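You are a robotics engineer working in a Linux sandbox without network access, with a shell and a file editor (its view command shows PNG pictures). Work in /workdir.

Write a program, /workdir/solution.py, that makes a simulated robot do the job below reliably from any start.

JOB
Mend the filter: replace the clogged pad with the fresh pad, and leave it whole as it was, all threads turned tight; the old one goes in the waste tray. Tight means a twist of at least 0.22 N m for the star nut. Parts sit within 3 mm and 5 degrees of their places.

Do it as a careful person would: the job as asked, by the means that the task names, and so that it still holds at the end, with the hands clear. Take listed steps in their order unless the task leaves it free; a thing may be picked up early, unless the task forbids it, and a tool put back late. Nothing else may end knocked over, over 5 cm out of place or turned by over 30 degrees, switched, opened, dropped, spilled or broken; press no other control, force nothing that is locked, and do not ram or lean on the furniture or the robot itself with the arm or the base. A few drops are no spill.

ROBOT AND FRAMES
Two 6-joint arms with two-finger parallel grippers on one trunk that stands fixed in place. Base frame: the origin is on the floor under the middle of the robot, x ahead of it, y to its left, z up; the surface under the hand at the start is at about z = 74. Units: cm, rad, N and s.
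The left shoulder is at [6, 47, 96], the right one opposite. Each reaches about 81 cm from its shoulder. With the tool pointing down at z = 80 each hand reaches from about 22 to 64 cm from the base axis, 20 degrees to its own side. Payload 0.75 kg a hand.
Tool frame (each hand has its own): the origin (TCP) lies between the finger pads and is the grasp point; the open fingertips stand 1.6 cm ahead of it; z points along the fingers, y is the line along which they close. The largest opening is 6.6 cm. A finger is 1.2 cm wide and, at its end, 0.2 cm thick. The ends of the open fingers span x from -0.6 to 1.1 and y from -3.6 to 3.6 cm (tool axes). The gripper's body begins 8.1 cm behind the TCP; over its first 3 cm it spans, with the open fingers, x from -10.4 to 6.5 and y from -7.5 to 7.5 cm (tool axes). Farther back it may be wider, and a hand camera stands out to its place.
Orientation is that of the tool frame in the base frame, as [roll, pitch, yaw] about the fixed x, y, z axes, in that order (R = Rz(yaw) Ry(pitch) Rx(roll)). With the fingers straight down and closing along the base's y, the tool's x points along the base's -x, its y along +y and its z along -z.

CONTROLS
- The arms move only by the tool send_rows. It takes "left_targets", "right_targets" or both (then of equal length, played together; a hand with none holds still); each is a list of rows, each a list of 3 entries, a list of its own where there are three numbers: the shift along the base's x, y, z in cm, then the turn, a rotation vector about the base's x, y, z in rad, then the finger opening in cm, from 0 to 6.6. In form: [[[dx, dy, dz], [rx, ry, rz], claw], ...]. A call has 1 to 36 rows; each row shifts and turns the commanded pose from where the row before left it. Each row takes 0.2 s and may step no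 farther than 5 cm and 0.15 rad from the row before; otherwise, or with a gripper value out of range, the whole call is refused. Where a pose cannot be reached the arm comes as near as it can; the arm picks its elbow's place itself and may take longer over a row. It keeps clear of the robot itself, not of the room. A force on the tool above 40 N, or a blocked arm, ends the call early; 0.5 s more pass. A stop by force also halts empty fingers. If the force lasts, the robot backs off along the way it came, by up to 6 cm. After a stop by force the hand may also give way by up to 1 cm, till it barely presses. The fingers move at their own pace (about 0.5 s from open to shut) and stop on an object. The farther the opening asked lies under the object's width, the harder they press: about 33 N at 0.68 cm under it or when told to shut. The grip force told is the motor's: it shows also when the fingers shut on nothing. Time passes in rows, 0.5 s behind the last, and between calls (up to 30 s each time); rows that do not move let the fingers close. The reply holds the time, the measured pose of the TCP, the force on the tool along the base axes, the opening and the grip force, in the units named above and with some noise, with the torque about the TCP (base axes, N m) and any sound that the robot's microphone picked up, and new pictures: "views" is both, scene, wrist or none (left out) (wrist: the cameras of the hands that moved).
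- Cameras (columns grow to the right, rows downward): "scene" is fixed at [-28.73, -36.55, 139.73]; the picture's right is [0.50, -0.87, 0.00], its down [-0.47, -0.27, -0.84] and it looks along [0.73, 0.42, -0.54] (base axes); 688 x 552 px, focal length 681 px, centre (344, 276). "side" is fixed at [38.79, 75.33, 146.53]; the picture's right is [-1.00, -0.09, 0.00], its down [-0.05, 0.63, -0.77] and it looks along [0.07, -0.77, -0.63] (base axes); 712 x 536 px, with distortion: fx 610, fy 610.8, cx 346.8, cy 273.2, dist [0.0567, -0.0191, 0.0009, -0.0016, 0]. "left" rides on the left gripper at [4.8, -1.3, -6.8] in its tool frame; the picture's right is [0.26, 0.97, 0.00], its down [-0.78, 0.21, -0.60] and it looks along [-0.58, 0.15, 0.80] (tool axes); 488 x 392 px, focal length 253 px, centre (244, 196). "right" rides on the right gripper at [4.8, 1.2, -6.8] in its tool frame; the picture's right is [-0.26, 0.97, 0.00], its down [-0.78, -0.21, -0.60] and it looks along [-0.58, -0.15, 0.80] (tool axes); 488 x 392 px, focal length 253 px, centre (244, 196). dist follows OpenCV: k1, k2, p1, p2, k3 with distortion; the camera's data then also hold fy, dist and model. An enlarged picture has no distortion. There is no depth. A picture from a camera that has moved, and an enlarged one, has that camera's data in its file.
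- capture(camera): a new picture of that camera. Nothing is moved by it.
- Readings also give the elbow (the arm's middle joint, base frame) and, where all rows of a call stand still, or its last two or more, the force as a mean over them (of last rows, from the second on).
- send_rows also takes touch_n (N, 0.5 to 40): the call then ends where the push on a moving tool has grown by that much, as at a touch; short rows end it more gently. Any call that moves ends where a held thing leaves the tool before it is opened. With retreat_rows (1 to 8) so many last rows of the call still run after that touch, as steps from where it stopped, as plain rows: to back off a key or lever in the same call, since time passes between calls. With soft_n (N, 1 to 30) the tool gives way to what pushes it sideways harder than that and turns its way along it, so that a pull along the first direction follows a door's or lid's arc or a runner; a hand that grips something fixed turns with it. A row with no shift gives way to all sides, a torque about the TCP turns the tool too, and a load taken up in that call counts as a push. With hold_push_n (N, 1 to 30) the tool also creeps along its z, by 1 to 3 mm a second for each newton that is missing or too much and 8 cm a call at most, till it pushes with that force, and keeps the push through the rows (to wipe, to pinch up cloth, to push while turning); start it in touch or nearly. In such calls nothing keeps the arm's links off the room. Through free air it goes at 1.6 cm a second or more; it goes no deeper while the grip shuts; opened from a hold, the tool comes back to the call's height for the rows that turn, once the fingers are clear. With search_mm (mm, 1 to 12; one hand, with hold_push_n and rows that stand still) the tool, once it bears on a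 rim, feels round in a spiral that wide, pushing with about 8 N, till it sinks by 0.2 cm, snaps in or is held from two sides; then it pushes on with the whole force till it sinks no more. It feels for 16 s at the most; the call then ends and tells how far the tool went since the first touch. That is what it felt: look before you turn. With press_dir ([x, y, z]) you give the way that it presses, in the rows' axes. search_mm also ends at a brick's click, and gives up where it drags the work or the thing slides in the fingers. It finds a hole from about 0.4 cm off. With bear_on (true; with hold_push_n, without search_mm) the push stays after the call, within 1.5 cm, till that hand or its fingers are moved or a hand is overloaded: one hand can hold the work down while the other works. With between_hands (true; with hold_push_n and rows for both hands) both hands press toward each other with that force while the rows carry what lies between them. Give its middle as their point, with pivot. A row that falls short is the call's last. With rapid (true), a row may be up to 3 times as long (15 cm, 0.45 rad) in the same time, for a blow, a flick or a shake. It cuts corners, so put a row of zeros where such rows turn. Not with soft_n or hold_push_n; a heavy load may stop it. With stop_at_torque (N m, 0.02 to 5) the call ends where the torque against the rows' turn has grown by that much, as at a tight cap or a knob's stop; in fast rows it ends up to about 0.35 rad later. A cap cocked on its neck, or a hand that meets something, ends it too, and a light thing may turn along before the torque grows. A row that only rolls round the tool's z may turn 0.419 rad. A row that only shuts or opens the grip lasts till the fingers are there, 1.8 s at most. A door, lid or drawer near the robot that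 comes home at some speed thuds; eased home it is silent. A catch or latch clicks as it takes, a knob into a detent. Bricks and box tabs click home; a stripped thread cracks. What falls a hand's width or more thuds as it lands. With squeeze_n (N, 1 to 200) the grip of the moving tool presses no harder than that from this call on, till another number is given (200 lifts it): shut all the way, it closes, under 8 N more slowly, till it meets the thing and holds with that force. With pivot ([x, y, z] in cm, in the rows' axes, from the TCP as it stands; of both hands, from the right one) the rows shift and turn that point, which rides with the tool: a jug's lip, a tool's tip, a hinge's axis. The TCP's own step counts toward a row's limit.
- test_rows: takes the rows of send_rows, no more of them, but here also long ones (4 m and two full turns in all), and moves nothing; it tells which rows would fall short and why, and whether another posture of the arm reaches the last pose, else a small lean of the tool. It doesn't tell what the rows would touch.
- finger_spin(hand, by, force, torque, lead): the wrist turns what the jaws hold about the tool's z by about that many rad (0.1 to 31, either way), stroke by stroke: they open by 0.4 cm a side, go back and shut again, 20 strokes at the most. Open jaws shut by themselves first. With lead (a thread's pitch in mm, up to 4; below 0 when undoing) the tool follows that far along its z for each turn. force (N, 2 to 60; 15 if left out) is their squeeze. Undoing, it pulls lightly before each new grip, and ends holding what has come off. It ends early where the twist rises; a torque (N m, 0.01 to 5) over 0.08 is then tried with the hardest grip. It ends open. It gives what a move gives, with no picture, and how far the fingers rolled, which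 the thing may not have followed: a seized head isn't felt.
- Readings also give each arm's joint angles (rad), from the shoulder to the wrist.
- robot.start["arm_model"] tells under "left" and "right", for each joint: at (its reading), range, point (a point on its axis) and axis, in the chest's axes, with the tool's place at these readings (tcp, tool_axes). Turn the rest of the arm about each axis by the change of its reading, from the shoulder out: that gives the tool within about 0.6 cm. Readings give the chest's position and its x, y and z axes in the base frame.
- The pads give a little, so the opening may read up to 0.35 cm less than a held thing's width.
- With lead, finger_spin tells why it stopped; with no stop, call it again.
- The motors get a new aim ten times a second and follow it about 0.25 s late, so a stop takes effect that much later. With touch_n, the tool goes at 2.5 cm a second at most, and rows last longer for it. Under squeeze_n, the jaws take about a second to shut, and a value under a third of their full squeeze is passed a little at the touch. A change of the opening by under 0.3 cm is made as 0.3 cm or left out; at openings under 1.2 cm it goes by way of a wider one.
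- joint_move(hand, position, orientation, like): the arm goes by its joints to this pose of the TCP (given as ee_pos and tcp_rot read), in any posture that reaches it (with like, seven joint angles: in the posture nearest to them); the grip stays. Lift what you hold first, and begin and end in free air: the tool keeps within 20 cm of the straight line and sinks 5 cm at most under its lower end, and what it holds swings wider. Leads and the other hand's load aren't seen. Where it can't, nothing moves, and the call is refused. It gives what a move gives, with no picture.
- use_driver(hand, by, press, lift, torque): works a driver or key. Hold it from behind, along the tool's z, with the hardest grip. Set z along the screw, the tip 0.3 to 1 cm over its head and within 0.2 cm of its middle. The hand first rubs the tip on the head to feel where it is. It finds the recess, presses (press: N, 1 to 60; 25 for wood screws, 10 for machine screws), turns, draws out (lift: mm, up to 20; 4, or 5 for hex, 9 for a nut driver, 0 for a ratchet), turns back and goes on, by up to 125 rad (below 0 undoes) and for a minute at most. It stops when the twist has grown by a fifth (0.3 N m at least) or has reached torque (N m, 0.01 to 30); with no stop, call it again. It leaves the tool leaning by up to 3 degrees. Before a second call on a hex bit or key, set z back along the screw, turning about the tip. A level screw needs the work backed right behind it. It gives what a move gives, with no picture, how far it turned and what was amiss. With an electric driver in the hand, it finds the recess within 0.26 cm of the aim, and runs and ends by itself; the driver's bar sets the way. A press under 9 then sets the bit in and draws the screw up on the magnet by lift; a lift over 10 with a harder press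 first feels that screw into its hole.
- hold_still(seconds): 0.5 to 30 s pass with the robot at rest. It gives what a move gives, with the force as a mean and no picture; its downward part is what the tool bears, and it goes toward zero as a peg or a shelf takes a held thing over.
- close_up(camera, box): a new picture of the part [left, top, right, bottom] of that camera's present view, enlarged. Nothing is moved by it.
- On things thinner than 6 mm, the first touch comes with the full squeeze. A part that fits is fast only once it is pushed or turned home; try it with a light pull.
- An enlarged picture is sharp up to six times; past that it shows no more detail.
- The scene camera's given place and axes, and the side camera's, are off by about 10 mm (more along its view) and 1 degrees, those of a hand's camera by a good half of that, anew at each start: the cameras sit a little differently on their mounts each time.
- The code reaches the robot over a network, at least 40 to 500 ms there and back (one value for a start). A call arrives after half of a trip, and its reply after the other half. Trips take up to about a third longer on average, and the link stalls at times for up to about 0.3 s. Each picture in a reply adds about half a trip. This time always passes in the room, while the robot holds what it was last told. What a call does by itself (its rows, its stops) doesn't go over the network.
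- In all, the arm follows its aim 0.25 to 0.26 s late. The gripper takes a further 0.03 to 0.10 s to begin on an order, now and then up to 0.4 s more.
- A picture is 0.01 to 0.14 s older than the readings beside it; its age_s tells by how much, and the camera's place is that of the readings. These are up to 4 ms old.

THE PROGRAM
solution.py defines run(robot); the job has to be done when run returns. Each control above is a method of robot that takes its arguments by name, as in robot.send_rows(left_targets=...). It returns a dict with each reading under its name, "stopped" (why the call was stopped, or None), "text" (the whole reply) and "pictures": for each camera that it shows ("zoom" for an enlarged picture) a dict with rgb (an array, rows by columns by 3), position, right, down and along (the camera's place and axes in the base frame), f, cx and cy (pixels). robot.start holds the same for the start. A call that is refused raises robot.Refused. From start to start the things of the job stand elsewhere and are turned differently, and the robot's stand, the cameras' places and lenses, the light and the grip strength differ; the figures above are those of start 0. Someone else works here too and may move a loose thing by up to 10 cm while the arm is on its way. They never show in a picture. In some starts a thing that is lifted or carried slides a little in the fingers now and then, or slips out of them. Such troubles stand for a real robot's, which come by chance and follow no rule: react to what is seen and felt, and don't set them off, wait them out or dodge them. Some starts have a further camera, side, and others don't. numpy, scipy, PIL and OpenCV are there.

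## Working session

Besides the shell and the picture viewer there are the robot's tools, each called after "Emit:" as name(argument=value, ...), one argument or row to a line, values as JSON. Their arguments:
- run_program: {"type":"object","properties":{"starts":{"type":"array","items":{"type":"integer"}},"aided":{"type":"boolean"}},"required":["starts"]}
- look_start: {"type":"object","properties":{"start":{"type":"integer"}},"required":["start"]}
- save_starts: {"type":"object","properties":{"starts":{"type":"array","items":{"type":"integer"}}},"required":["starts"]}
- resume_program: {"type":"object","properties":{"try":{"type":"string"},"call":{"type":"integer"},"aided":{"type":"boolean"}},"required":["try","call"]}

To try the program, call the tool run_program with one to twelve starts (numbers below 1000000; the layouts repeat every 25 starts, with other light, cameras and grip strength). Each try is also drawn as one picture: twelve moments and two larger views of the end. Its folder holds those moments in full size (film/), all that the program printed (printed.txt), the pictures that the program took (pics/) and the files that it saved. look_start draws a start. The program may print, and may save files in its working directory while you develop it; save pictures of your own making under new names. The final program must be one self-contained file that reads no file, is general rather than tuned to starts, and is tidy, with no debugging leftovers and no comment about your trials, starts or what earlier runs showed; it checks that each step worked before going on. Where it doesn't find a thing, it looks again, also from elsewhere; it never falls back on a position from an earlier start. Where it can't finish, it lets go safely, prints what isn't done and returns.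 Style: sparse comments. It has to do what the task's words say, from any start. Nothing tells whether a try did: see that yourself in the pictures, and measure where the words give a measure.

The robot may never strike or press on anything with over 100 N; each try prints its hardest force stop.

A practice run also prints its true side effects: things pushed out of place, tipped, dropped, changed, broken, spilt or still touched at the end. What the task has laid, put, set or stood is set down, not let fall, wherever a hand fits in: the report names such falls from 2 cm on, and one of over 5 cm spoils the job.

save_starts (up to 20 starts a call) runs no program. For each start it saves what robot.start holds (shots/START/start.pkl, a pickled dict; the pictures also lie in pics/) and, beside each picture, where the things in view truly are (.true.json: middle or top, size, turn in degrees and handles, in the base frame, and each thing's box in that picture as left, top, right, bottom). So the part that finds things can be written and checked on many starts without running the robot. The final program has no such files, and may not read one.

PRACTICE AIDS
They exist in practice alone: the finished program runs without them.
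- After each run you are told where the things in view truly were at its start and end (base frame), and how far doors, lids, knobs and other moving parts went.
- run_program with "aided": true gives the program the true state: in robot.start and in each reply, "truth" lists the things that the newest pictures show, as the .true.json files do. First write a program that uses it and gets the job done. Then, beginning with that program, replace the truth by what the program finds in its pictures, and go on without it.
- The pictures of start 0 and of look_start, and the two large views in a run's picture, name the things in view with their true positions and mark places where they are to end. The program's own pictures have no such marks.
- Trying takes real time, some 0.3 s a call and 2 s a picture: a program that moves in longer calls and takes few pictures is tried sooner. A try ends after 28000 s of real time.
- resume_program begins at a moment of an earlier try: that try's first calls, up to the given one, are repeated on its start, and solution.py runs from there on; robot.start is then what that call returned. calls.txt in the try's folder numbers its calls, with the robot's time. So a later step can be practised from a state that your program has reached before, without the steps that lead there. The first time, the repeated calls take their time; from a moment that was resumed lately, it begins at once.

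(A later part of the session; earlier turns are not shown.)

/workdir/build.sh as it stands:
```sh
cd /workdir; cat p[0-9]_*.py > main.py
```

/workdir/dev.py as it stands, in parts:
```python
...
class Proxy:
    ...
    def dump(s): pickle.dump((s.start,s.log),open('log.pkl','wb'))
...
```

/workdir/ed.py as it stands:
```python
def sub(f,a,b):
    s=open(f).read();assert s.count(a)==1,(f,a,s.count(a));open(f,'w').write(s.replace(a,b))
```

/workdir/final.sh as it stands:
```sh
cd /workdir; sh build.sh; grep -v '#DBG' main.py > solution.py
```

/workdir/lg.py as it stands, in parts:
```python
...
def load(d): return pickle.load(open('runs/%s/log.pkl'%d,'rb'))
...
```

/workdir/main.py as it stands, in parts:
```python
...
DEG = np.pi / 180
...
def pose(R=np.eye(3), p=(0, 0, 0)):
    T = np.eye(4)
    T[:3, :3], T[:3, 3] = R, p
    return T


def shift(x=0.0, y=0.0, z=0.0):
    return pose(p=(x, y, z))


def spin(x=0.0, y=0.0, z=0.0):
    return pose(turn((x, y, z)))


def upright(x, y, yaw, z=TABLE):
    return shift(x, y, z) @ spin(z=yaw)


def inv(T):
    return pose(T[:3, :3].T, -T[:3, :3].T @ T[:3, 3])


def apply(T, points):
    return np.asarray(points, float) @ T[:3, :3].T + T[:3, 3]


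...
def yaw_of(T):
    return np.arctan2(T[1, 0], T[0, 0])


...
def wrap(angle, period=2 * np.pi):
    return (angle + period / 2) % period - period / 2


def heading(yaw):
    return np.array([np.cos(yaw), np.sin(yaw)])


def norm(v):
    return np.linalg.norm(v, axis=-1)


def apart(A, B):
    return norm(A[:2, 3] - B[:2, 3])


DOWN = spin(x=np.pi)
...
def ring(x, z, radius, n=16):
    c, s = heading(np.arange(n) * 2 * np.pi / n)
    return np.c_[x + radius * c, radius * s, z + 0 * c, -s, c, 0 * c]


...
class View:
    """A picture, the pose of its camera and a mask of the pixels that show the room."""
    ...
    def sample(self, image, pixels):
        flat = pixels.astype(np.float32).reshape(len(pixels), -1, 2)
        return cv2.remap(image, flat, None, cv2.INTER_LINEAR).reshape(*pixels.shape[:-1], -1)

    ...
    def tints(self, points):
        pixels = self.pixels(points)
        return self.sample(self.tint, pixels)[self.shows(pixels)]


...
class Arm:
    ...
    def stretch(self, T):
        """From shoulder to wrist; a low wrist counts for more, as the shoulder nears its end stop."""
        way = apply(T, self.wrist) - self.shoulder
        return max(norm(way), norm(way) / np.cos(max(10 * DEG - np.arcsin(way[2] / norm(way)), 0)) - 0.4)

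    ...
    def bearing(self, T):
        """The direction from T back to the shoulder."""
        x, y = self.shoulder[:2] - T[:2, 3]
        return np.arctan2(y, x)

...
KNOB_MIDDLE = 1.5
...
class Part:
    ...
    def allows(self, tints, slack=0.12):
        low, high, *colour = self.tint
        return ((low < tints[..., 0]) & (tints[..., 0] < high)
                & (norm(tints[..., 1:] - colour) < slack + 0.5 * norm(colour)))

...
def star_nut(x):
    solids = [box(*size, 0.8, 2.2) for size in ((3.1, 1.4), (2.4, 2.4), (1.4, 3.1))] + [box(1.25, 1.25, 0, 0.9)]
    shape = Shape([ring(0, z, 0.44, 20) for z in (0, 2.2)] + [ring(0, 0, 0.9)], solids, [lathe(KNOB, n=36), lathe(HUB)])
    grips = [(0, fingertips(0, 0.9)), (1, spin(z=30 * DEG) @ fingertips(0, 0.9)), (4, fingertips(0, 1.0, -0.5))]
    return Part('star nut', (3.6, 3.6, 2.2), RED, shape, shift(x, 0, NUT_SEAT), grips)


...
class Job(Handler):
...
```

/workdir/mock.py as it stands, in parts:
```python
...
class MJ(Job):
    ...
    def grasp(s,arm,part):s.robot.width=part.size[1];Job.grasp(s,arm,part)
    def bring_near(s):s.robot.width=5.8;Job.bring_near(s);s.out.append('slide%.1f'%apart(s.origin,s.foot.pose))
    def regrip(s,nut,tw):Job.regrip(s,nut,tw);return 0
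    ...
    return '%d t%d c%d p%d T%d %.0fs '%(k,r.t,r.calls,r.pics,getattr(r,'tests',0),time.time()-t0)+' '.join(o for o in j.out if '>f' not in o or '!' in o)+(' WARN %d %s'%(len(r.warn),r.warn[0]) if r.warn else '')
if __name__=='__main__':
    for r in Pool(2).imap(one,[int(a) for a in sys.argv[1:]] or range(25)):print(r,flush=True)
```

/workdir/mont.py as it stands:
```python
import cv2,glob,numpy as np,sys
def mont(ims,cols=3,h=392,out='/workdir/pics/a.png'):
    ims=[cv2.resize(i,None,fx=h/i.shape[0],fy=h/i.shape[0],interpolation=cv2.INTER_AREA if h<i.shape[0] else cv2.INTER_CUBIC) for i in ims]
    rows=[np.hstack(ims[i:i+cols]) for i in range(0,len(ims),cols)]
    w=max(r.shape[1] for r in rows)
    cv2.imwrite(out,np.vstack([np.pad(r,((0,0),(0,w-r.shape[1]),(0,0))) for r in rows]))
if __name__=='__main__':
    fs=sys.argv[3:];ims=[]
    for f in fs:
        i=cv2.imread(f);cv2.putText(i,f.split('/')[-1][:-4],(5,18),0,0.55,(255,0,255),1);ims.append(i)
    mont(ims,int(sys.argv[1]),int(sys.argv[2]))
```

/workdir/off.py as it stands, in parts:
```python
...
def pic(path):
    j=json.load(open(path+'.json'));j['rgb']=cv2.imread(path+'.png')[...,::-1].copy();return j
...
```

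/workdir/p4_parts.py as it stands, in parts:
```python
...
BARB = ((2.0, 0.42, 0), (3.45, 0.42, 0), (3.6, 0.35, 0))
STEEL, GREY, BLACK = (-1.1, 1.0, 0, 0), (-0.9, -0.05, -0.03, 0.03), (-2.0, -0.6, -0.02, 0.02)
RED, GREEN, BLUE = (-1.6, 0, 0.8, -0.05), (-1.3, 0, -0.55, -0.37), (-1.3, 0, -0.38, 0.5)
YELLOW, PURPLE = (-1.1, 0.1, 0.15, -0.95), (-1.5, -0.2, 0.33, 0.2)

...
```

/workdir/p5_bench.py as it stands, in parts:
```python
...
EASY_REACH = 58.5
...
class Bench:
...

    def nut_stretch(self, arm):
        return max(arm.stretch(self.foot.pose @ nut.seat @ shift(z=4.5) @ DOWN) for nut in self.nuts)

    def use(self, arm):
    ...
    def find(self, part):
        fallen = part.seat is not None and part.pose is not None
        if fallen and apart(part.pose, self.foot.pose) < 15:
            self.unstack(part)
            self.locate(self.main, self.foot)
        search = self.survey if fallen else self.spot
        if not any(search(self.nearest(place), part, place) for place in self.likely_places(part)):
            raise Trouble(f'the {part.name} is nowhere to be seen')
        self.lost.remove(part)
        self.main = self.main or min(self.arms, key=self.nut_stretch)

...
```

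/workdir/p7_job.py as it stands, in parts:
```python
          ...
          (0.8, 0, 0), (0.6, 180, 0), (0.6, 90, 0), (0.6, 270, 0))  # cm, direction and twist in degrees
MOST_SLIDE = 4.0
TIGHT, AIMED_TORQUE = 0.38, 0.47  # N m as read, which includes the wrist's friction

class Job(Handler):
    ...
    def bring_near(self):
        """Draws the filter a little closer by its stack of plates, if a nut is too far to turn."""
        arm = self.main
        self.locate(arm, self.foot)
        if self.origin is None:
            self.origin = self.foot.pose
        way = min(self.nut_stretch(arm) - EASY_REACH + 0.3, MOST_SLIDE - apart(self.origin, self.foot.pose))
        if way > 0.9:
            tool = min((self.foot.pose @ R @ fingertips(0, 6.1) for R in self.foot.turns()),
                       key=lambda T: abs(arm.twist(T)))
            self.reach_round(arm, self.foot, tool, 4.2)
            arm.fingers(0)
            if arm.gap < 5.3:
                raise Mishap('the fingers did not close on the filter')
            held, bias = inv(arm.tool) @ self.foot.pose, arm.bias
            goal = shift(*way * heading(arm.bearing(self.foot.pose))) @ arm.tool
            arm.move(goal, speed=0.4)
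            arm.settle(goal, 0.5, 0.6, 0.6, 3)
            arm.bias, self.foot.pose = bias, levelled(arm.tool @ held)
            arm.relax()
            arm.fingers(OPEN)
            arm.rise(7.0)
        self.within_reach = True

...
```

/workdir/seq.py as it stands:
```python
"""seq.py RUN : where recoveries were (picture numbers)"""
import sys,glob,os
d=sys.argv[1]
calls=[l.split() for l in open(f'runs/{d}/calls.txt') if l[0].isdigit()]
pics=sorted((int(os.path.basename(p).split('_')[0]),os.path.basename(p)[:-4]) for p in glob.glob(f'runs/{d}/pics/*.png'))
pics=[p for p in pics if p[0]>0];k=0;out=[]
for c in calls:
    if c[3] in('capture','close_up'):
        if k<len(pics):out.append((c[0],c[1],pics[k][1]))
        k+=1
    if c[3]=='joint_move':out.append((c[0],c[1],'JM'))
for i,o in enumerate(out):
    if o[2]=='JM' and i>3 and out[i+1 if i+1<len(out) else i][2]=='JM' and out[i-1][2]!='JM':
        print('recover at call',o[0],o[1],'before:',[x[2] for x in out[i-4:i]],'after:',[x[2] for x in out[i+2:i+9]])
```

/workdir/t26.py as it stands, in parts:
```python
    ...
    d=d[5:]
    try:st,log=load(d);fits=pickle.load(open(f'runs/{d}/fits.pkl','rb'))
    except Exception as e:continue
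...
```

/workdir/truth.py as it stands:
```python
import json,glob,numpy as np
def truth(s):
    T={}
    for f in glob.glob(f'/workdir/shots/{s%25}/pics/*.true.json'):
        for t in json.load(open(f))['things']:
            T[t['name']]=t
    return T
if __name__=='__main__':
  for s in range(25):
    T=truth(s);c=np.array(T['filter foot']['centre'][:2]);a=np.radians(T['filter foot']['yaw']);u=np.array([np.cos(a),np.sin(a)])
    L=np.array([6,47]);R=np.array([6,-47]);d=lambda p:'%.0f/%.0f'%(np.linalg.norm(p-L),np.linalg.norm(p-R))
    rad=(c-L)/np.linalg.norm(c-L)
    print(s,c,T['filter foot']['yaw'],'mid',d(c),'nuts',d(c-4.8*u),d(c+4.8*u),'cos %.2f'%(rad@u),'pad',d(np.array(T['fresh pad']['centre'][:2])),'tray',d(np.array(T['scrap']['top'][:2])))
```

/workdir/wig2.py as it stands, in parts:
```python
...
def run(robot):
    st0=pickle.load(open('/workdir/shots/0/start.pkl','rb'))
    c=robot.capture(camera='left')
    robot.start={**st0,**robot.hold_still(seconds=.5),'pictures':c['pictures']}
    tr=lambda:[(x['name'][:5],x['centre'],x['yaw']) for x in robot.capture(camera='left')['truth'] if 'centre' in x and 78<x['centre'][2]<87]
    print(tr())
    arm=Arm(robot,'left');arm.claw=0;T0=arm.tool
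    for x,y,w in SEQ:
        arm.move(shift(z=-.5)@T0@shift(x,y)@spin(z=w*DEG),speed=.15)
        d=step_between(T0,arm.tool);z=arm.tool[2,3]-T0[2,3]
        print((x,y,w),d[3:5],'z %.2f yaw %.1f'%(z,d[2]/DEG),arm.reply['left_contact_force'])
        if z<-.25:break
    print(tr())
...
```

```bash
cd /workdir && cat p2_vis.py
```

```text
# ---------------------------------------------------------------- shapes

def box(length, width, low, high, x=0.0, y=0.0):
    return np.array([[x - length / 2, y - width / 2, low], [x + length / 2, y + width / 2, high]])


def corners(b):
    return np.array([[x, y, z] for x in b[:, 0] for y in b[:, 1] for z in b[:, 2]])


def line(a, b, step=0.5):
    a, b = np.array(a, float), np.array(b, float)
    n = max(int(norm(b - a) / step), 1)
    return np.c_[a + np.outer((np.arange(n) + 0.5) / n, b - a), np.tile((b - a) / norm(b - a), (n, 1))]


def loop(points, step=0.5):
    return np.vstack([line(a, b, step) for a, b in zip(points, np.roll(points, -1, 0))])


def rectangle(length, width, z):
    return loop(np.array([[1, 1, 1], [-1, 1, 1], [-1, -1, 1], [1, -1, 1]]) * [length / 2, width / 2, z])


def box_edges(b):
    c = corners(b)
    return np.vstack([line(c[i], c[i + k]) for k in (1, 2, 4) for i in range(8) if not i & k])


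def ring(x, z, radius, n=16):
    c, s = heading(np.arange(n) * 2 * np.pi / n)
    return np.c_[x + radius * c, radius * s, z + 0 * c, -s, c, 0 * c]


def lathe(profile, x=0.0, n=24):
    """Points on an upright body of (height, radius, depth of six lobes) rings."""
    angles = np.arange(n) * 2 * np.pi / n
    return np.vstack([np.c_[(heading(angles) * (radius + lobes * np.cos(6 * angles))).T + (x, 0), [z] * n]
                      for z, radius, lobes in profile])


def silhouette(points, eye):
    rays = points - eye
    along, *across = np.linalg.svd(rays.mean(0)[None])[2]
    flat = rays @ np.transpose(across) / (rays @ along)[:, None]
    return loop(points[cv2.convexHull(flat.astype(np.float32) * 1000, returnPoints=False)[:, 0]], 0.3)


@dataclass
class Shape:
    """Edge points with their directions, boxes that hide them, and convex bodies that show as outlines."""
    edges: list
    solids: list = field(default_factory=list)
    bodies: list = field(default_factory=list)

    def seen_from(self, eye):
        edges = self.edges + [silhouette(body, eye) for body in self.bodies]
        edges = np.vstack(edges)
        points = edges[:, :3]
        rays = eye - points + 1e-9
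        free = np.ones(len(points), bool)
        for b in self.solids:
            t0, t1 = (b[0] + 0.02 - points) / rays, (b[1] - 0.02 - points) / rays
            enter, leave = np.minimum(t0, t1).max(1), np.maximum(t0, t1).min(1)
            free &= ~((enter < leave) & (leave > 0) & (enter < 1))
        return points[free], edges[free, 3:]


# ---------------------------------------------------------------- pictures

class View:
    """A picture, the pose of its camera and a mask of the pixels that show the room."""

    def __init__(self, picture, camera=None):
        self.rgb = picture['rgb']
        self.f, self.centre = picture['f'], np.array([picture['cx'], picture['cy']]) - 0.5
        axes = np.array([picture['right'], picture['down'], picture['along']]).T
        self.camera = pose(Rotation.from_matrix(axes).as_matrix(), picture['position']) if camera is None else camera
        self.log = cv2.GaussianBlur(np.log(self.rgb.astype(np.float32) + 20), (0, 0), 0.7)
        self.clear = np.zeros(self.rgb.shape[:2], np.uint8)
        self.clear[2:-2, 2:-2] = 1

    def pixels(self, points):
        p = apply(inv(self.camera), points)
        return self.f * p[..., :2] / np.maximum(p[..., 2:], 0.3) + self.centre

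    def on_plane(self, pixel, z):
        ray = self.camera[:3, :3] @ np.r_[(pixel - self.centre) / self.f, 1]
        return self.camera[:3, 3] + ray * (z - self.camera[2, 3]) / min(ray[2], -1e-3)

    def cover(self, points, margin=3):
        hull = cv2.convexHull(np.clip(self.pixels(points), -2e4, 2e4).astype(np.int32))
        cv2.fillConvexPoly(self.clear, hull, 0)
        cv2.polylines(self.clear, [hull], True, 0, 2 * margin)

    def sample(self, image, pixels):
        flat = pixels.astype(np.float32).reshape(len(pixels), -1, 2)
        return cv2.remap(image, flat, None, cv2.INTER_LINEAR).reshape(*pixels.shape[:-1], -1)

    def shows(self, pixels):
        return self.sample(self.clear, pixels)[..., 0] > 0

    @cached_property
    def tint(self):
        """Each pixel's brightness, red over green and blue over green, all against the table's."""
        greys = self.log[::4, ::4].reshape(-1, 3)
        greys = greys[np.ptp(greys, axis=1) < max(0.28, np.percentile(np.ptp(greys, axis=1), 40))]
        greys = greys[np.argsort(greys.sum(1))]
        r, g, b = cv2.split(self.log - np.median(greys[len(greys) * 11 // 20:len(greys) * 9 // 10], 0))
        return cv2.merge([(r + g + b) / 3, r - g, b - g])

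    def tints(self, points):
        pixels = self.pixels(points)
        return self.sample(self.tint, pixels)[self.shows(pixels)]


@dataclass
class Fit:
    """Of the edges, a share lies in view; quality is how well those match, support grows with their length."""
    pose: np.ndarray = None
    share: float = 0.0
    quality: float = 0.0
    support: float = 0.0
    information: np.ndarray = None


def edge_peaks(view, shape, T, spread):
    """Edges in the picture across each visible model edge, and how a step of T moves the model edge."""
    points, along = shape.seen_from(apply(inv(T), view.camera[:3, 3]))
    pixels = view.pixels(apply(T, points))
    keep = view.shows(pixels)
    if keep.sum() < 12:
        return None
    points, along, pixels = points[keep], along[keep], pixels[keep]
    tangent = view.pixels(apply(T, points + 0.01 * along)) - pixels
    tangent /= norm(tangent)[:, None] + 1e-12
    normal = tangent[:, ::-1] * (1, -1)
    J = np.stack([((view.pixels(apply(nudge(T, s), points)) - pixels) * normal).sum(1) / 1e-4
                  for s in np.eye(6) * 1e-4], 1)
    reach = int(np.clip(3 * norm(J * spread).max(), 4, 70))
    offsets = np.arange(-reach - 0.5, reach + 0.6, 0.5)
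    across = pixels[:, None] + offsets[None, :, None] * normal[:, None]
    profile = np.mean([view.sample(view.log, across + k * tangent[:, None]) for k in (-2, 0, 2)], 0)
    slope = norm(profile[:, 2:] - profile[:, :-2]) * view.shows(across[:, 1:-1])
    before, here, after = slope[:, :-2], slope[:, 1:-1], slope[:, 2:]
    strength = (here > before) * (here >= after) * (before * after > 0) * here ** 2 / (here ** 2 + 0.04 ** 2)
    place = offsets[2:-2] + 0.25 * (before - after) / np.minimum(before - 2 * here + after, -1e-6)
    best = np.argsort(-strength, 1)[:, :8]
    weight = 1 / np.exp(-(norm(pixels[:, None] - pixels) / 4) ** 2).sum(1)
    return J, np.take_along_axis(place, best, 1), np.take_along_axis(strength, best, 1), weight, [keep.mean()]


def settle_edges(peaks, steps, widths, home, spread):
    """Pulls each trial step onto the nearest edges; returns the best, its quality and its information."""
    J, place, strength, weight, _ = peaks
    prior = np.diag(1 / spread ** 2)
    for width in widths:
        miss = place[None] - (steps @ J.T)[..., None]
        pull = strength / (1 + (miss / width) ** 2) ** 2
        nearest = pull.argmax(2)[..., None]
        miss, pull = (np.take_along_axis(a, nearest, 2)[..., 0] for a in (miss, pull))
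        weighted = J.T * (pull * weight)[:, None] * (0.8 / width ** 2)
        information = weighted @ J
        gradient = weighted @ miss[..., None] + ((home - steps) @ prior)[..., None]
        steps = steps + np.linalg.solve(information + prior, gradient)[..., 0]
    best = np.argmax(0.4 * pull @ weight - 0.5 * (((steps - home) / spread) ** 2).sum(1))
    return steps[best], pull[best] @ weight / weight.sum(), information[best]


def fit(views, shape, guess, spread, trials=120):
    """The pose near guess whose edges match the pictures; spread is (degrees x3, cm x3) in the part's axes."""
    spread = np.array(spread, float) * [DEG, DEG, DEG, 1, 1, 1]
    rng = np.random.default_rng(0)
    T = guess
    for scale, count, widths in ((1, trials, (8, 6, 4, 3, 2, 2, 1.5)), (0.3, trials // 3, (3, 2, 2, 1.5, 1.5)),
                                 (0, 1, (1.5, 1.2, 1.2, 1.2))):
        peaks = filter(None, (edge_peaks(view, shape, T, spread * scale) for view in views))
        peaks = [np.concatenate(column) for column in zip(*peaks)]
        if not peaks:
            return Fit(guess)
        steps = rng.normal(size=(count, 6)) * spread * scale
        steps[0] = 0
        step, quality, information = settle_edges(peaks, steps, widths, step_between(T, guess), spread)
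        T = nudge(T, step)
    weight, shares = peaks[3:]
    return Fit(T, shares.max(), quality, weight.sum() * (quality - 0.3), information)


def rectangles(view, length, width, centre, span, tilt=np.eye(4)):
    """(score, pose) of the rectangles of this size and tilt that the picture's edges suggest round a point."""
    cell = max(0.25, span / 300)
    n, along, across = int(span / cell), round(length / cell / 2), round(width / cell / 2)
    lens = np.array([[view.f, 0, view.centre[0]], [0, view.f, view.centre[1]], [0, 0, 1]])
    peaks = []
    for yaw in np.arange(0, 180, 4) * DEG:
        origin = shift(*centre) @ spin(z=yaw) @ tilt @ shift(-span / 2, -span / 2)
        H = lens @ (inv(view.camera) @ origin)[:3, [0, 1, 3]] * [cell, cell, 1]
        flat, clear = (cv2.warpPerspective(image, H, (n, n), flags=cv2.WARP_INVERSE_MAP | cv2.INTER_LINEAR)
                       for image in (view.log, view.clear))
        clear = cv2.erode(clear, np.ones((3, 3)))
        gx, gy = (cv2.transform(cv2.Sobel(flat, -1, k, 1 - k) ** 2, np.ones((1, 3))) for k in (1, 0))
        lean = (gy - gx) / (gx + gy + 0.05) * clear
        long, short = (cv2.dilate(cv2.blur(sign * lean + np.float32(0.25) * (clear == 0), size), np.ones((2, 2)))
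                       for sign, size in ((1, (2 * along - 1, 1)), (-1, (1, 2 * across - 1))))
        sides = np.array([np.roll(long, k * across, 0) for k in (-1, 1)]
                         + [np.roll(short, k * along, 1) for k in (-1, 1)])
        score = (sides[:2].mean(0) + sides.mean(0) + sides.min(0)) / 3
        for row, column in np.argwhere((score == cv2.dilate(score, np.ones((9, 9)))) & (score > 0.3)):
            if along < min(row, column) and max(row, column) < n - along:
                peaks.append((score[row, column], origin @ shift((column - 0.5) * cell, (row - 0.5) * cell)))
    return peaks


def distinct(peaks, count):
    """The best poses among these (score, pose) pairs, without near repeats."""
    kept = []
    for _, T in sorted(peaks, key=lambda peak: -peak[0])[:3000]:
        if all(norm(T[:3, 3] - K[:3, 3]) > 1.2 or np.abs(np.diag(T[:3, :3].T @ K[:3, :3])).min() < 0.97 for K in kept):
            kept.append(T)
            if len(kept) == count:
                break
    return kept


def red_spots(view, z, width):
    """Middles, at height z, of the red patches that are about this wide there."""
    r, g, b = cv2.split(cv2.GaussianBlur(view.rgb.astype(np.float32), (0, 0), 0.8) + 2)
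    red = (r > 1.7 * g) & (r > 1.7 * b) & (r > 45) & (g < 1.5 * b + 8) & (b < 1.3 * g + 6)
    spots = []
    for outline in cv2.findContours(red.astype(np.uint8), cv2.RETR_EXTERNAL, cv2.CHAIN_APPROX_NONE)[0]:
        middle, radius = cv2.minEnclosingCircle(outline)
        point = view.on_plane(np.array(middle), z)
        if 0.55 < 2 * radius * apply(inv(view.camera), point)[2] / view.f / width < 1.7:
            spots.append(point)
    return spots


def red_bodies(views, width):
    """Points in space where the red patches of two pictures agree."""
    rays = [(view.camera[:3, 3], spot) for view in views for spot in red_spots(view, TABLE + 5, width)]
    found = []
    for (eye, spot), (other_eye, other_spot) in combinations(rays, 2):
        if norm(eye - other_eye) > 3:
            (s, t), *_ = np.linalg.lstsq(np.c_[spot - eye, other_eye - other_spot], other_eye - eye, rcond=None)
            a, b = eye + s * (spot - eye), other_eye + t * (other_spot - other_eye)
            if norm(a - b) < 0.7 and TABLE < a[2] < TABLE + 15:
                found.append((-norm(a - b), shift(*(a + b) / 2)))
    return distinct(found, 5)
```

```bash
cd /workdir && P=runs/036_start134/pics; ls $P/*.png | sed 's#.*/##; s#.png##' | head -45 | tr '\n' ' '; python mont.py 4 330 $P/153_left.png $P/156_left.png $P/163_left.png $P/165_left.png $P/172_left.png $P/174_left.png $P/178_left.png $P/200_left.png
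```

```text
000_left 000_right 000_scene 000_side 006_scene 008_left 011_left 013_left 016_left 019_left 021_left 024_left 027_left 030_scene 032_right 035_right 037_right 040_right 043_right 045_right 048_right 051_right 054_scene 056_right 059_right 063_left 065_left 068_left 072_left 081_left 089_left 098_left 109_left 117_left 125_left 133_left 140_left 142_left 150_left 153_left 156_left 163_left 165_left 167_left 169_left 
```

View /workdir/pics/a.png

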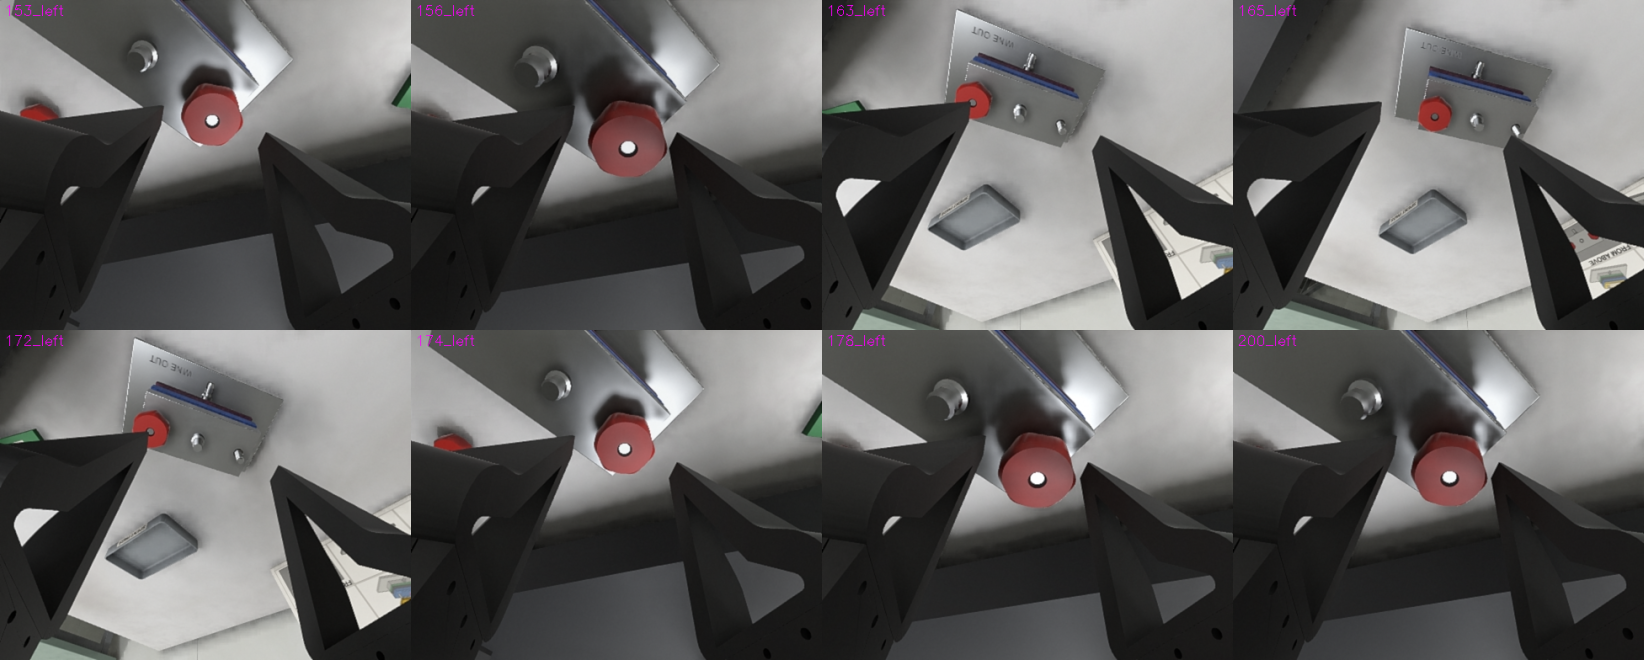

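```bash
cd /workdir && cat > t27.py <<'E'
from off import *
np.set_printoptions(precision=2,suppress=True,linewidth=200)
nut=star_nut(0)
for n,c in(('153_left',(251,142)),('156_left',(258,172)),('178_left',(255,172)),('200_left',(257,172)),('072_left',None),('133_left',None)):
    v=View(pic('runs/036_start134/pics/'+n))
    if c is None:c=(250,172)
    a=np.arange(16)*np.pi/8;px=np.array(c)+26*np.c_[np.cos(a),np.sin(a)]
    t=np.median(v.sample(v.tint,px),0);print(n,t,nut.allows(t),np.median(v.sample(v.rgb,px),0))
E
python t27.py
```

```text
153_left [-0.12  0.51  0.  ] True [151.5  82.5  82.5]
156_left [ 0.06  0.47 -0.01] False [127.5  74.   74. ]
178_left [ 0.05  0.48 -0.01] False [138.5  79.5  80. ]
200_left [ 0.07  0.46 -0.  ] False [136.5  78.   78. ]
072_left [-0.38  0.41  0.01] True [138.   85.5  86. ]
133_left [-0.41  0.42  0.01] True [137.  83.  83.]
```

```bash
cd /workdir && cat > t28.py <<'E'
import sys,glob,pickle,lg
from main import *
from multiprocessing import Pool
class R:
    start=pickle.load(open('shots/0/start.pkl','rb'));Refused=OSError
    def joint_move(s,**k):raise OSError
J=Job(R());P={p.name:p for p in J.things}
def one(d):
    cv2.setNumThreads(1)
    st,log=lg.load(d);out=[];cache={}
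    for f in pickle.load(open(f'runs/{d}/fits.pkl','rb')):
        tag,c,cam,tool,clear,shape,guess,T,q=f;name=tag.split(' ',1)[1] if ' ' in tag else ''
        if name not in P or P[name].tint is None or q<.6:continue
        part=P[name];rep=log[c][2];pic=list(rep['pictures'].values())[0]
        tr=[x for x in rep.get('truth',[]) if x['name']==name]
        if not any(norm(np.subtract(x['centre'][:2],T[:2,3]))<2.0 for x in tr):continue
        if c not in cache:
            v=View(pic,cam);v.clear=np.unpackbits(clear)[:v.clear.size].reshape(v.clear.shape);cache={c:v}
        v=cache[c]
        if part.round:points=ring(0,KNOB_MIDDLE,1.1)[:,:3]
        else:points=np.array([(x,y,1) for x in(-.46,-.34,.34,.46) for y in(-.3,-.17,.17,.3)])*part.size
        t=v.tints(apply(T,points))
        if len(t)>2:out.append((name,tag.split()[0],d,c,*np.median(t,0)))
    return out
if __name__=='__main__':
    ds=[d.split('/')[1] for d in sorted(glob.glob('runs/0*/fits.pkl')) if d[5:8] in('018','019','033','035') and 'start38' not in d and 'start35' not in d]
    res=[]
    for d in ds:
        try:res+=one(d)
        except Exception as e:print(d,repr(e)[:80])
    pickle.dump(res,open('/tmp/tints.pkl','wb'))
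    np.set_printoptions(precision=2,suppress=True,linewidth=200)
    for name,part in P.items():
        A=np.array([r[4:] for r in res if r[0]==name])
        if not len(A):continue
        lo,hi,*col=part.tint;dist=norm(A[:,1:]-col)
        print(name,len(A),'bright',(lo,hi),np.percentile(A[:,0],(0,1,50,99,100)),'colour lim %.2f'%(.12+.5*norm(col)),np.percentile(dist,(50,99,100)),'rg',np.percentile(A[:,1],(0,50,100)),'bg',np.percentile(A[:,2],(0,50,100)),'rejected',(~part.allows(A)).sum())
E
timeout 570 python t28.py
```

```text
waste tray 169 bright (-0.9, -0.05) [-0.85 -0.79 -0.55 -0.43 -0.39] colour lim 0.14 [0.01 0.01 0.01] rg [-0.04 -0.03 -0.02] bg [0.02 0.03 0.04] rejected 0
clogged pad 1552 bright (-1.5, -0.2) [-1.13 -0.95 -0.72 -0.61 -0.39] colour lim 0.31 [0.05 0.1  0.14] rg [0.23 0.37 0.47] bg [0.15 0.23 0.27] rejected 0
fresh pad 666 bright (-1.3, 0) [-0.94 -0.83 -0.66 -0.34 -0.25] colour lim 0.45 [0.05 0.15 0.22] rg [-0.65 -0.58 -0.37] bg [-0.42 -0.38 -0.25] rejected 0
collector plate 384 bright (-2.0, -0.6) [-1.2  -1.17 -1.03 -0.77 -0.7 ] colour lim 0.13 [0.01 0.04 0.04] rg [-0.04 -0.02 -0.01] bg [0.   0.02 0.06] rejected 0
feed plate 378 bright (-1.3, 0) [-0.9  -0.82 -0.65 -0.38 -0.22] colour lim 0.43 [0.04 0.17 0.21] rg [-0.41 -0.35 -0.2 ] bg [0.4  0.51 0.55] rejected 0
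coarse pad 410 bright (-1.1, 0.1) [-0.64 -0.56 -0.39 -0.24 -0.2 ] colour lim 0.60 [0.04 0.26 0.38] rg [0.13 0.15 0.16] bg [-1.06 -0.95 -0.57] rejected 0
head plate 413 bright (-1.1, 1.0) [-0.69 -0.6  -0.38  0.12  0.29] colour lim 0.12 [0.02 0.03 0.03] rg [-0.02 -0.01  0.01] bg [-0.02 -0.01  0.02] rejected 0
star nut 3312 bright (-1.6, 0) [-1.41 -1.26 -0.91 -0.11 -0.04] colour lim 0.52 [0.17 0.42 0.44] rg [0.36 0.71 1.06] bg [-0.1  -0.02  0.03] rejected 0
```

```bash
cd /workdir && cat p1_geo.py | sed -n 1,200p | grep -A8 -E "^def (levelled|upright|apart|yaw_of|heading|wrap)"; head -3 runs/036_start149/calls.txt; python seq.py 036_start149; python seq.py 036_start127; sed -n 60,80p mock.py
```

```text
def upright(x, y, yaw, z=TABLE):
    return shift(x, y, z) @ spin(z=yaw)


def inv(T):
    return pose(T[:3, :3].T, -T[:3, :3].T @ T[:3, 3])


def apply(T, points):
--
def yaw_of(T):
    return np.arctan2(T[1, 0], T[0, 0])


def tilt_of(T):
    return np.arccos(np.clip(T[2, 2], -1, 1))


def levelled(T, height=0.0):
    """T set upright about the point at this height on its axis."""
    x, y, z = apply(T, (0, 0, height))
    return upright(x, y, yaw_of(T), z - height)


def wrap(angle, period=2 * np.pi):
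    return (angle + period / 2) % period - period / 2


def heading(yaw):
    return np.array([np.cos(yaw), np.sin(yaw)])


def norm(v):
    return np.linalg.norm(v, axis=-1)


def apart(A, B):
    return norm(A[:2, 3] - B[:2, 3])


DOWN = spin(x=np.pi)
1 0.8 s joint_move
2 1.6 s joint_move
3 4.6 s send_rows
recover at call 414 535.4 before: ['354_right', '356_right', '398_right', '450_right'] after: ['500_left', '503_left', 'JM', 'JM', '564_right', 'JM', '572_right']
recover at call 471 565.5 before: ['JM', 'JM', '500_left', '503_left'] after: ['564_right', 'JM', '572_right', '613_left', '615_left', '625_left', '631_left']
recover at call 990 1243.1 before: ['JM', '1030_left', '1032_left', '1036_left'] after: []
recover at call 472 724.6 before: ['416_right', '418_right', '491_left', '493_left'] after: ['599_right', '638_right', '645_right', '647_right', '664_left', '666_left', '678_left']
recover at call 989 1523.2 before: ['JM', '1038_left', '1040_left', '1044_left'] after: []
        if 'waste tray' not in j.t:j.t['waste tray']=dict(centre=[55,-28],yaw=-90)
        try:j.work()
        except Exception:j.out.append(repr(traceback.format_exc()[-130:]))
    return '%d t%d c%d p%d T%d %.0fs '%(k,r.t,r.calls,r.pics,getattr(r,'tests',0),time.time()-t0)+' '.join(o for o in j.out if '>f' not in o or '!' in o)+(' WARN %d %s'%(len(r.warn),r.warn[0]) if r.warn else '')
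if __name__=='__main__':
    for r in Pool(2).imap(one,[int(a) for a in sys.argv[1:]] or range(25)):print(r,flush=True)
```

```bash
cd /workdir && awk '$1>=322 && $1<=480 {printf "%s:%s:%s ", $1,$2,substr($4,1,4)}' runs/036_start149/calls.txt; echo; P=runs/036_start149/pics; ls $P/*.png | sed 's#.*/##; s#.png##' | awk -F_ '$1>320 && $1<640' | tr '\n' ' '; P2=runs/036_start127/pics; python mont.py 4 330 $P/354_right.png $P/356_right.png $P/398_right.png $P/450_right.png $P/500_left.png $P/503_left.png $P2/491_left.png $P2/493_left.png
```

```text
322:504.7:test 323:504.8:test 324:504.9:test 325:505.0:test 326:505.1:test 327:505.1:test 328:505.2:test 329:505.3:test 330:505.4:test 331:505.5:test 332:505.6:test 333:505.7:test 334:505.8:test 335:505.9:test 336:506.0:test 337:506.1:test 338:506.2:test 339:506.3:test 340:506.4:test 341:506.5:test 342:506.5:test 343:506.6:test 344:506.7:test 345:506.9:test 346:506.9:test 347:507.0:test 348:507.1:test 349:507.2:test 350:507.3:test 351:507.4:test 352:507.5:test 353:507.6:test 354:507.7:test 355:507.8:test 356:507.9:test 357:514.4:send 358:514.4:capt 359:514.6:test 360:514.7:test 361:514.8:test 362:514.9:test 363:515.0:test 364:515.1:test 365:515.2:test 366:515.3:test 367:515.4:test 368:515.5:test 369:515.6:test 370:515.7:test 371:515.8:test 372:515.9:test 373:516.0:test 374:516.1:test 375:516.2:test 376:516.3:test 377:516.4:test 378:516.5:test 379:516.6:test 380:516.7:test 381:516.9:test 382:516.9:test 383:517.1:test 384:517.2:test 385:517.3:test 386:517.4:test 387:517.5:test 388:517.6:test 389:517.7:test 390:517.8:test 391:517.9:test 392:518.0:test 393:518.1:test 394:518.2:test 395:518.5:test 396:518.6:test 397:518.7:test 398:518.8:test 399:518.9:test 400:519.0:test 401:519.1:test 402:519.2:test 403:519.3:test 404:519.4:test 405:519.5:test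 406:519.6:test 407:527.5:send 408:529.7:send 409:529.8:capt 410:531.0:send 411:532.2:send 412:533.4:send 413:534.6:send 414:535.4:join 415:537.8:send 416:538.6:join 417:538.7:test 418:538.8:test 419:538.9:test 420:539.0:test 421:539.1:test 422:539.2:test 423:539.3:test 424:539.4:test 425:539.5:test 426:539.6:test 427:539.7:test 428:539.8:test 429:539.9:test 430:540.0:test 431:540.1:test 432:540.2:test 433:540.3:test 434:540.4:test 435:540.5:test 436:540.6:test 437:540.7:test 438:540.8:test 439:540.9:test 440:541.0:test 441:541.1:test 442:541.2:test 443:541.3:test 444:541.4:test 445:541.5:test 446:541.6:test 447:541.7:test 448:541.8:test 449:541.9:test 450:542.1:test 451:542.1:test 452:542.3:test 453:542.4:test 454:542.5:test 455:542.5:test 456:542.6:test 457:548.9:send 458:553.1:send 459:553.1:capt 460:557.5:send 461:557.6:capt 462:557.7:test 463:557.8:test 464:557.9:test 465:558.0:test 466:558.1:test 467:558.2:test 468:558.3:test 469:562.7:send 470:564.7:send 471:565.5:join 472:566.7:send 473:567.5:join 474:567.7:test 475:567.7:test 476:567.8:test 477:567.9:test 478:568.0:test 479:568.1:test 480:568.2:test 
322_left 324_left 334_right 336_right 338_right 344_right 346_right 354_right 356_right 398_right 450_right 500_left 503_left 564_right 572_right 613_left 615_left 625_left 631_left 633_left 635_left 
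```

View /workdir/pics/a.png

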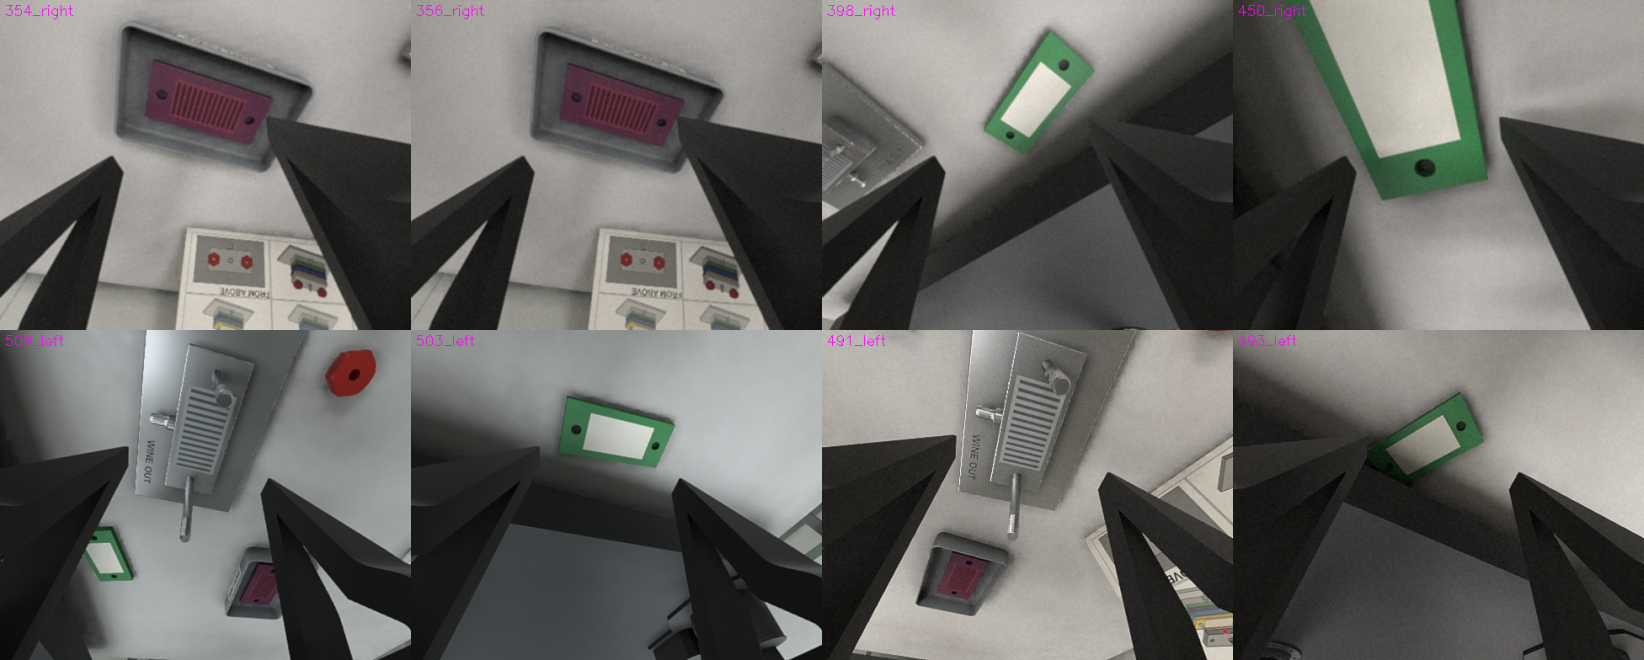

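```bash
cd /workdir && python - <<'E'
from ed import sub
sub('p4_parts.py','''STEEL, GREY, BLACK = (-1.1, 1.0, 0, 0), (-0.9, -0.05, -0.03, 0.03), (-2.0, -0.6, -0.02, 0.02)
RED, GREEN, BLUE = (-1.6, 0, 0.8, -0.05), (-1.3, 0, -0.55, -0.37), (-1.3, 0, -0.38, 0.5)
YELLOW, PURPLE = (-1.1, 0.1, 0.15, -0.95), (-1.5, -0.2, 0.33, 0.2)''','''STEEL, GREY, BLACK = (-1.1, 1.0, 0, 0), (-1.0, -0.05, -0.03, 0.03), (-2.0, -0.5, -0.02, 0.02)
RED, GREEN, BLUE = (-1.9, 0.8, 0.7, -0.03), (-1.5, 0.5, -0.55, -0.37), (-1.5, 0.5, -0.35, 0.5)
YELLOW, PURPLE = (-1.2, 0.5, 0.15, -0.9), (-1.6, 0.2, 0.35, 0.22)''')
sub('p5_bench.py','''    def nut_stretch(self, arm):
        return max(arm.stretch(self.foot.pose @ nut.seat @ shift(z=4.5) @ DOWN) for nut in self.nuts)
''','''    def nut_stretch(self, arm, foot):
        return max(arm.stretch(foot @ nut.seat @ shift(z=4.5) @ DOWN) for nut in self.nuts)
''')
sub('p5_bench.py','min(self.arms, key=self.nut_stretch)','min(self.arms, key=lambda arm: self.nut_stretch(arm, self.foot.pose))')
sub('p7_job.py','MOST_SLIDE = 4.0\n','MOST_SLIDE, MOST_TURN = 3.2, 12 * DEG\n')
sub('p7_job.py','''        way = min(self.nut_stretch(arm) - EASY_REACH + 0.3, MOST_SLIDE - apart(self.origin, self.foot.pose))
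        if way > 0.9:
''','''        places = [(way + abs(angle) / MOST_TURN,
                   shift(*way * heading(arm.bearing(self.origin))) @ self.origin @ spin(z=angle))
                  for way in np.linspace(0, MOST_SLIDE, 17) for angle in (0, -MOST_TURN, MOST_TURN)]
        _, place = min(places, key=lambda p: p[0] + 3 * max(self.nut_stretch(arm, p[1]) - EASY_REACH + 0.3, 0))
        if apart(place, self.foot.pose) > 0.9:
''')
sub('p7_job.py','''            goal = shift(*way * heading(arm.bearing(self.foot.pose))) @ arm.tool
''','''            goal = upright(*place[:2, 3], yaw_of(place), self.foot.pose[2, 3]) @ inv(held)
''')
sub('mock.py',"s.out.append('slide%.1f'%apart(s.origin,s.foot.pose))","s.out.append('slide%.1f/%.0f %.1f>%.1f'%(apart(s.origin,s.foot.pose),wrap(yaw_of(s.foot.pose)-yaw_of(s.origin))/DEG,s.nut_stretch(s.main,s.origin),s.nut_stretch(s.main,s.foot.pose)))")
E
sh build.sh; grep -n "nut_stretch" *.py | grep -v "^main\|^solution" | cut -c1-120; ls shots | tr '\n' ' '; timeout 560 python mock.py 2 6 10 11 13 14 17 22 | cut -c1-260
```

```text
mock.py:46:    def bring_near(s):s.robot.width=5.8;Job.bring_near(s);s.out.append('slide%.1f/%.0f %.1f>%.1f'%(apart(s.or
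p5_bench.py:56:    def nut_stretch(self, arm, foot):
p5_bench.py:258:        self.main = self.main or min(self.arms, key=lambda arm: self.nut_stretch(arm, self.foot.pose))
p7_job.py:27:        _, place = min(places, key=lambda p: p[0] + 3 * max(self.nut_stretch(arm, p[1]) - EASY_REACH + 0.3,
0 1 10 11 12 13 14 15 16 17 18 19 2 20 21 22 23 24 3 4 5 6 7 8 9 91 99 2 t911 c400 p129 T140 11s slide1.6/0 59.7>58.2 n[46. 28. 74.] n[54. 26. 74.] l:hea>30,18 l:coa>34,32 l:fee>50,38 l:col>34,42 l:clo>34,0 r:clo>w r:fre>32,0
6 t921 c394 p128 T36 10s slide0.0/0 56.1>56.1 n[36. 18. 74.] n[40. 26. 74.] l:hea>50,36 l:coa>34,36 l:fee>50,46 l:col>34,46 l:clo>34,0 r:clo>w r:fre>34,0 l:sta>f!3
10 t954 c404 p129 T209 13s slide3.2/-12 63.4>59.4 n[36. 18. 74.] n[44. 22. 74.] l:hea>32,28 l:coa>52,24 l:fee>44,38 l:col>28,16 l:clo>28,-10 r:clo>w r:fre>28,-10
11 t916 c393 p128 T33 9s slide0.0/0 57.1>57.1 n[32. 18. 74.] n[46. 28. 74.] l:hea>32,28 l:coa>46,38 l:fee>32,40 l:col>46,48 l:clo>30,2 r:clo>w r:fre>30,2
13 t938 c400 p129 T194 12s slide3.2/-12 62.8>58.8 n[36. 18. 74.] n[44. 24. 74.] l:hea>32,28 l:coa>52,26 l:fee>40,38 l:col>44,48 l:clo>28,8 r:clo>w r:fre>28,2
14 t835 c371 p115 T8 6s slide3.2/-0 61.4>58.3 n[ 48. -12.  74.] n[ 36. -20.  74.] r:hea>36,-30 r:coa>36,-40 r:fee>36,-50 r:col>50,-48 r:clo>w r:fre>f!3
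17 t927 c400 p129 T174 12s slide3.2/0 61.4>58.3 n[34. 18. 74.] n[44. 26. 74.] l:hea>32,28 l:coa>52,26 l:fee>40,38 l:col>44,48 l:clo>28,2 r:clo>w r:fre>28,2
22 t881 c392 p128 T73 10s slide0.0/0 57.1>57.1 n[54. 28. 74.] n[42. 32. 74.] l:hea>32,30 l:coa>50,40 l:fee>34,44 l:col>30,14 l:clo>34,0 r:clo>w r:fre>34,0
```

```bash
cd /workdir && sh final.sh && awk 'length>120' solution.py | wc -l && python -c "import ast;ast.parse(open('solution.py').read())" && cp solution.py /tmp/sol_v4.py && diff /tmp/sol_v3.py solution.py
```

```text
0
660,662c660,662
< STEEL, GREY, BLACK = (-1.1, 1.0, 0, 0), (-0.9, -0.05, -0.03, 0.03), (-2.0, -0.6, -0.02, 0.02)
< RED, GREEN, BLUE = (-1.6, 0, 0.8, -0.05), (-1.3, 0, -0.55, -0.37), (-1.3, 0, -0.38, 0.5)
< YELLOW, PURPLE = (-1.1, 0.1, 0.15, -0.95), (-1.5, -0.2, 0.33, 0.2)
---
> STEEL, GREY, BLACK = (-1.1, 1.0, 0, 0), (-1.0, -0.05, -0.03, 0.03), (-2.0, -0.5, -0.02, 0.02)
> RED, GREEN, BLUE = (-1.9, 0.8, 0.7, -0.03), (-1.5, 0.5, -0.55, -0.37), (-1.5, 0.5, -0.35, 0.5)
> YELLOW, PURPLE = (-1.2, 0.5, 0.15, -0.9), (-1.6, 0.2, 0.35, 0.22)
853,854c853,854
<     def nut_stretch(self, arm):
<         return max(arm.stretch(self.foot.pose @ nut.seat @ shift(z=4.5) @ DOWN) for nut in self.nuts)
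---
>     def nut_stretch(self, arm, foot):
>         return max(arm.stretch(foot @ nut.seat @ shift(z=4.5) @ DOWN) for nut in self.nuts)
1055c1055
<         self.main = self.main or min(self.arms, key=self.nut_stretch)
---
>         self.main = self.main or min(self.arms, key=lambda arm: self.nut_stretch(arm, self.foot.pose))
1364c1364
< MOST_SLIDE = 4.0
---
> MOST_SLIDE, MOST_TURN = 3.2, 12 * DEG
1379,1380c1379,1383
<         way = min(self.nut_stretch(arm) - EASY_REACH + 0.3, MOST_SLIDE - apart(self.origin, self.foot.pose))
<         if way > 0.9:
---
>         places = [(way + abs(angle) / MOST_TURN,
>                    shift(*way * heading(arm.bearing(self.origin))) @ self.origin @ spin(z=angle))
>                   for way in np.linspace(0, MOST_SLIDE, 17) for angle in (0, -MOST_TURN, MOST_TURN)]
>         _, place = min(places, key=lambda p: p[0] + 3 * max(self.nut_stretch(arm, p[1]) - EASY_REACH + 0.3, 0))
>         if apart(place, self.foot.pose) > 0.9:
1388c1391
<             goal = shift(*way * heading(arm.bearing(self.foot.pose))) @ arm.tool
---
>             goal = upright(*place[:2, 3], yaw_of(place), self.foot.pose[2, 3]) @ inv(held)
```

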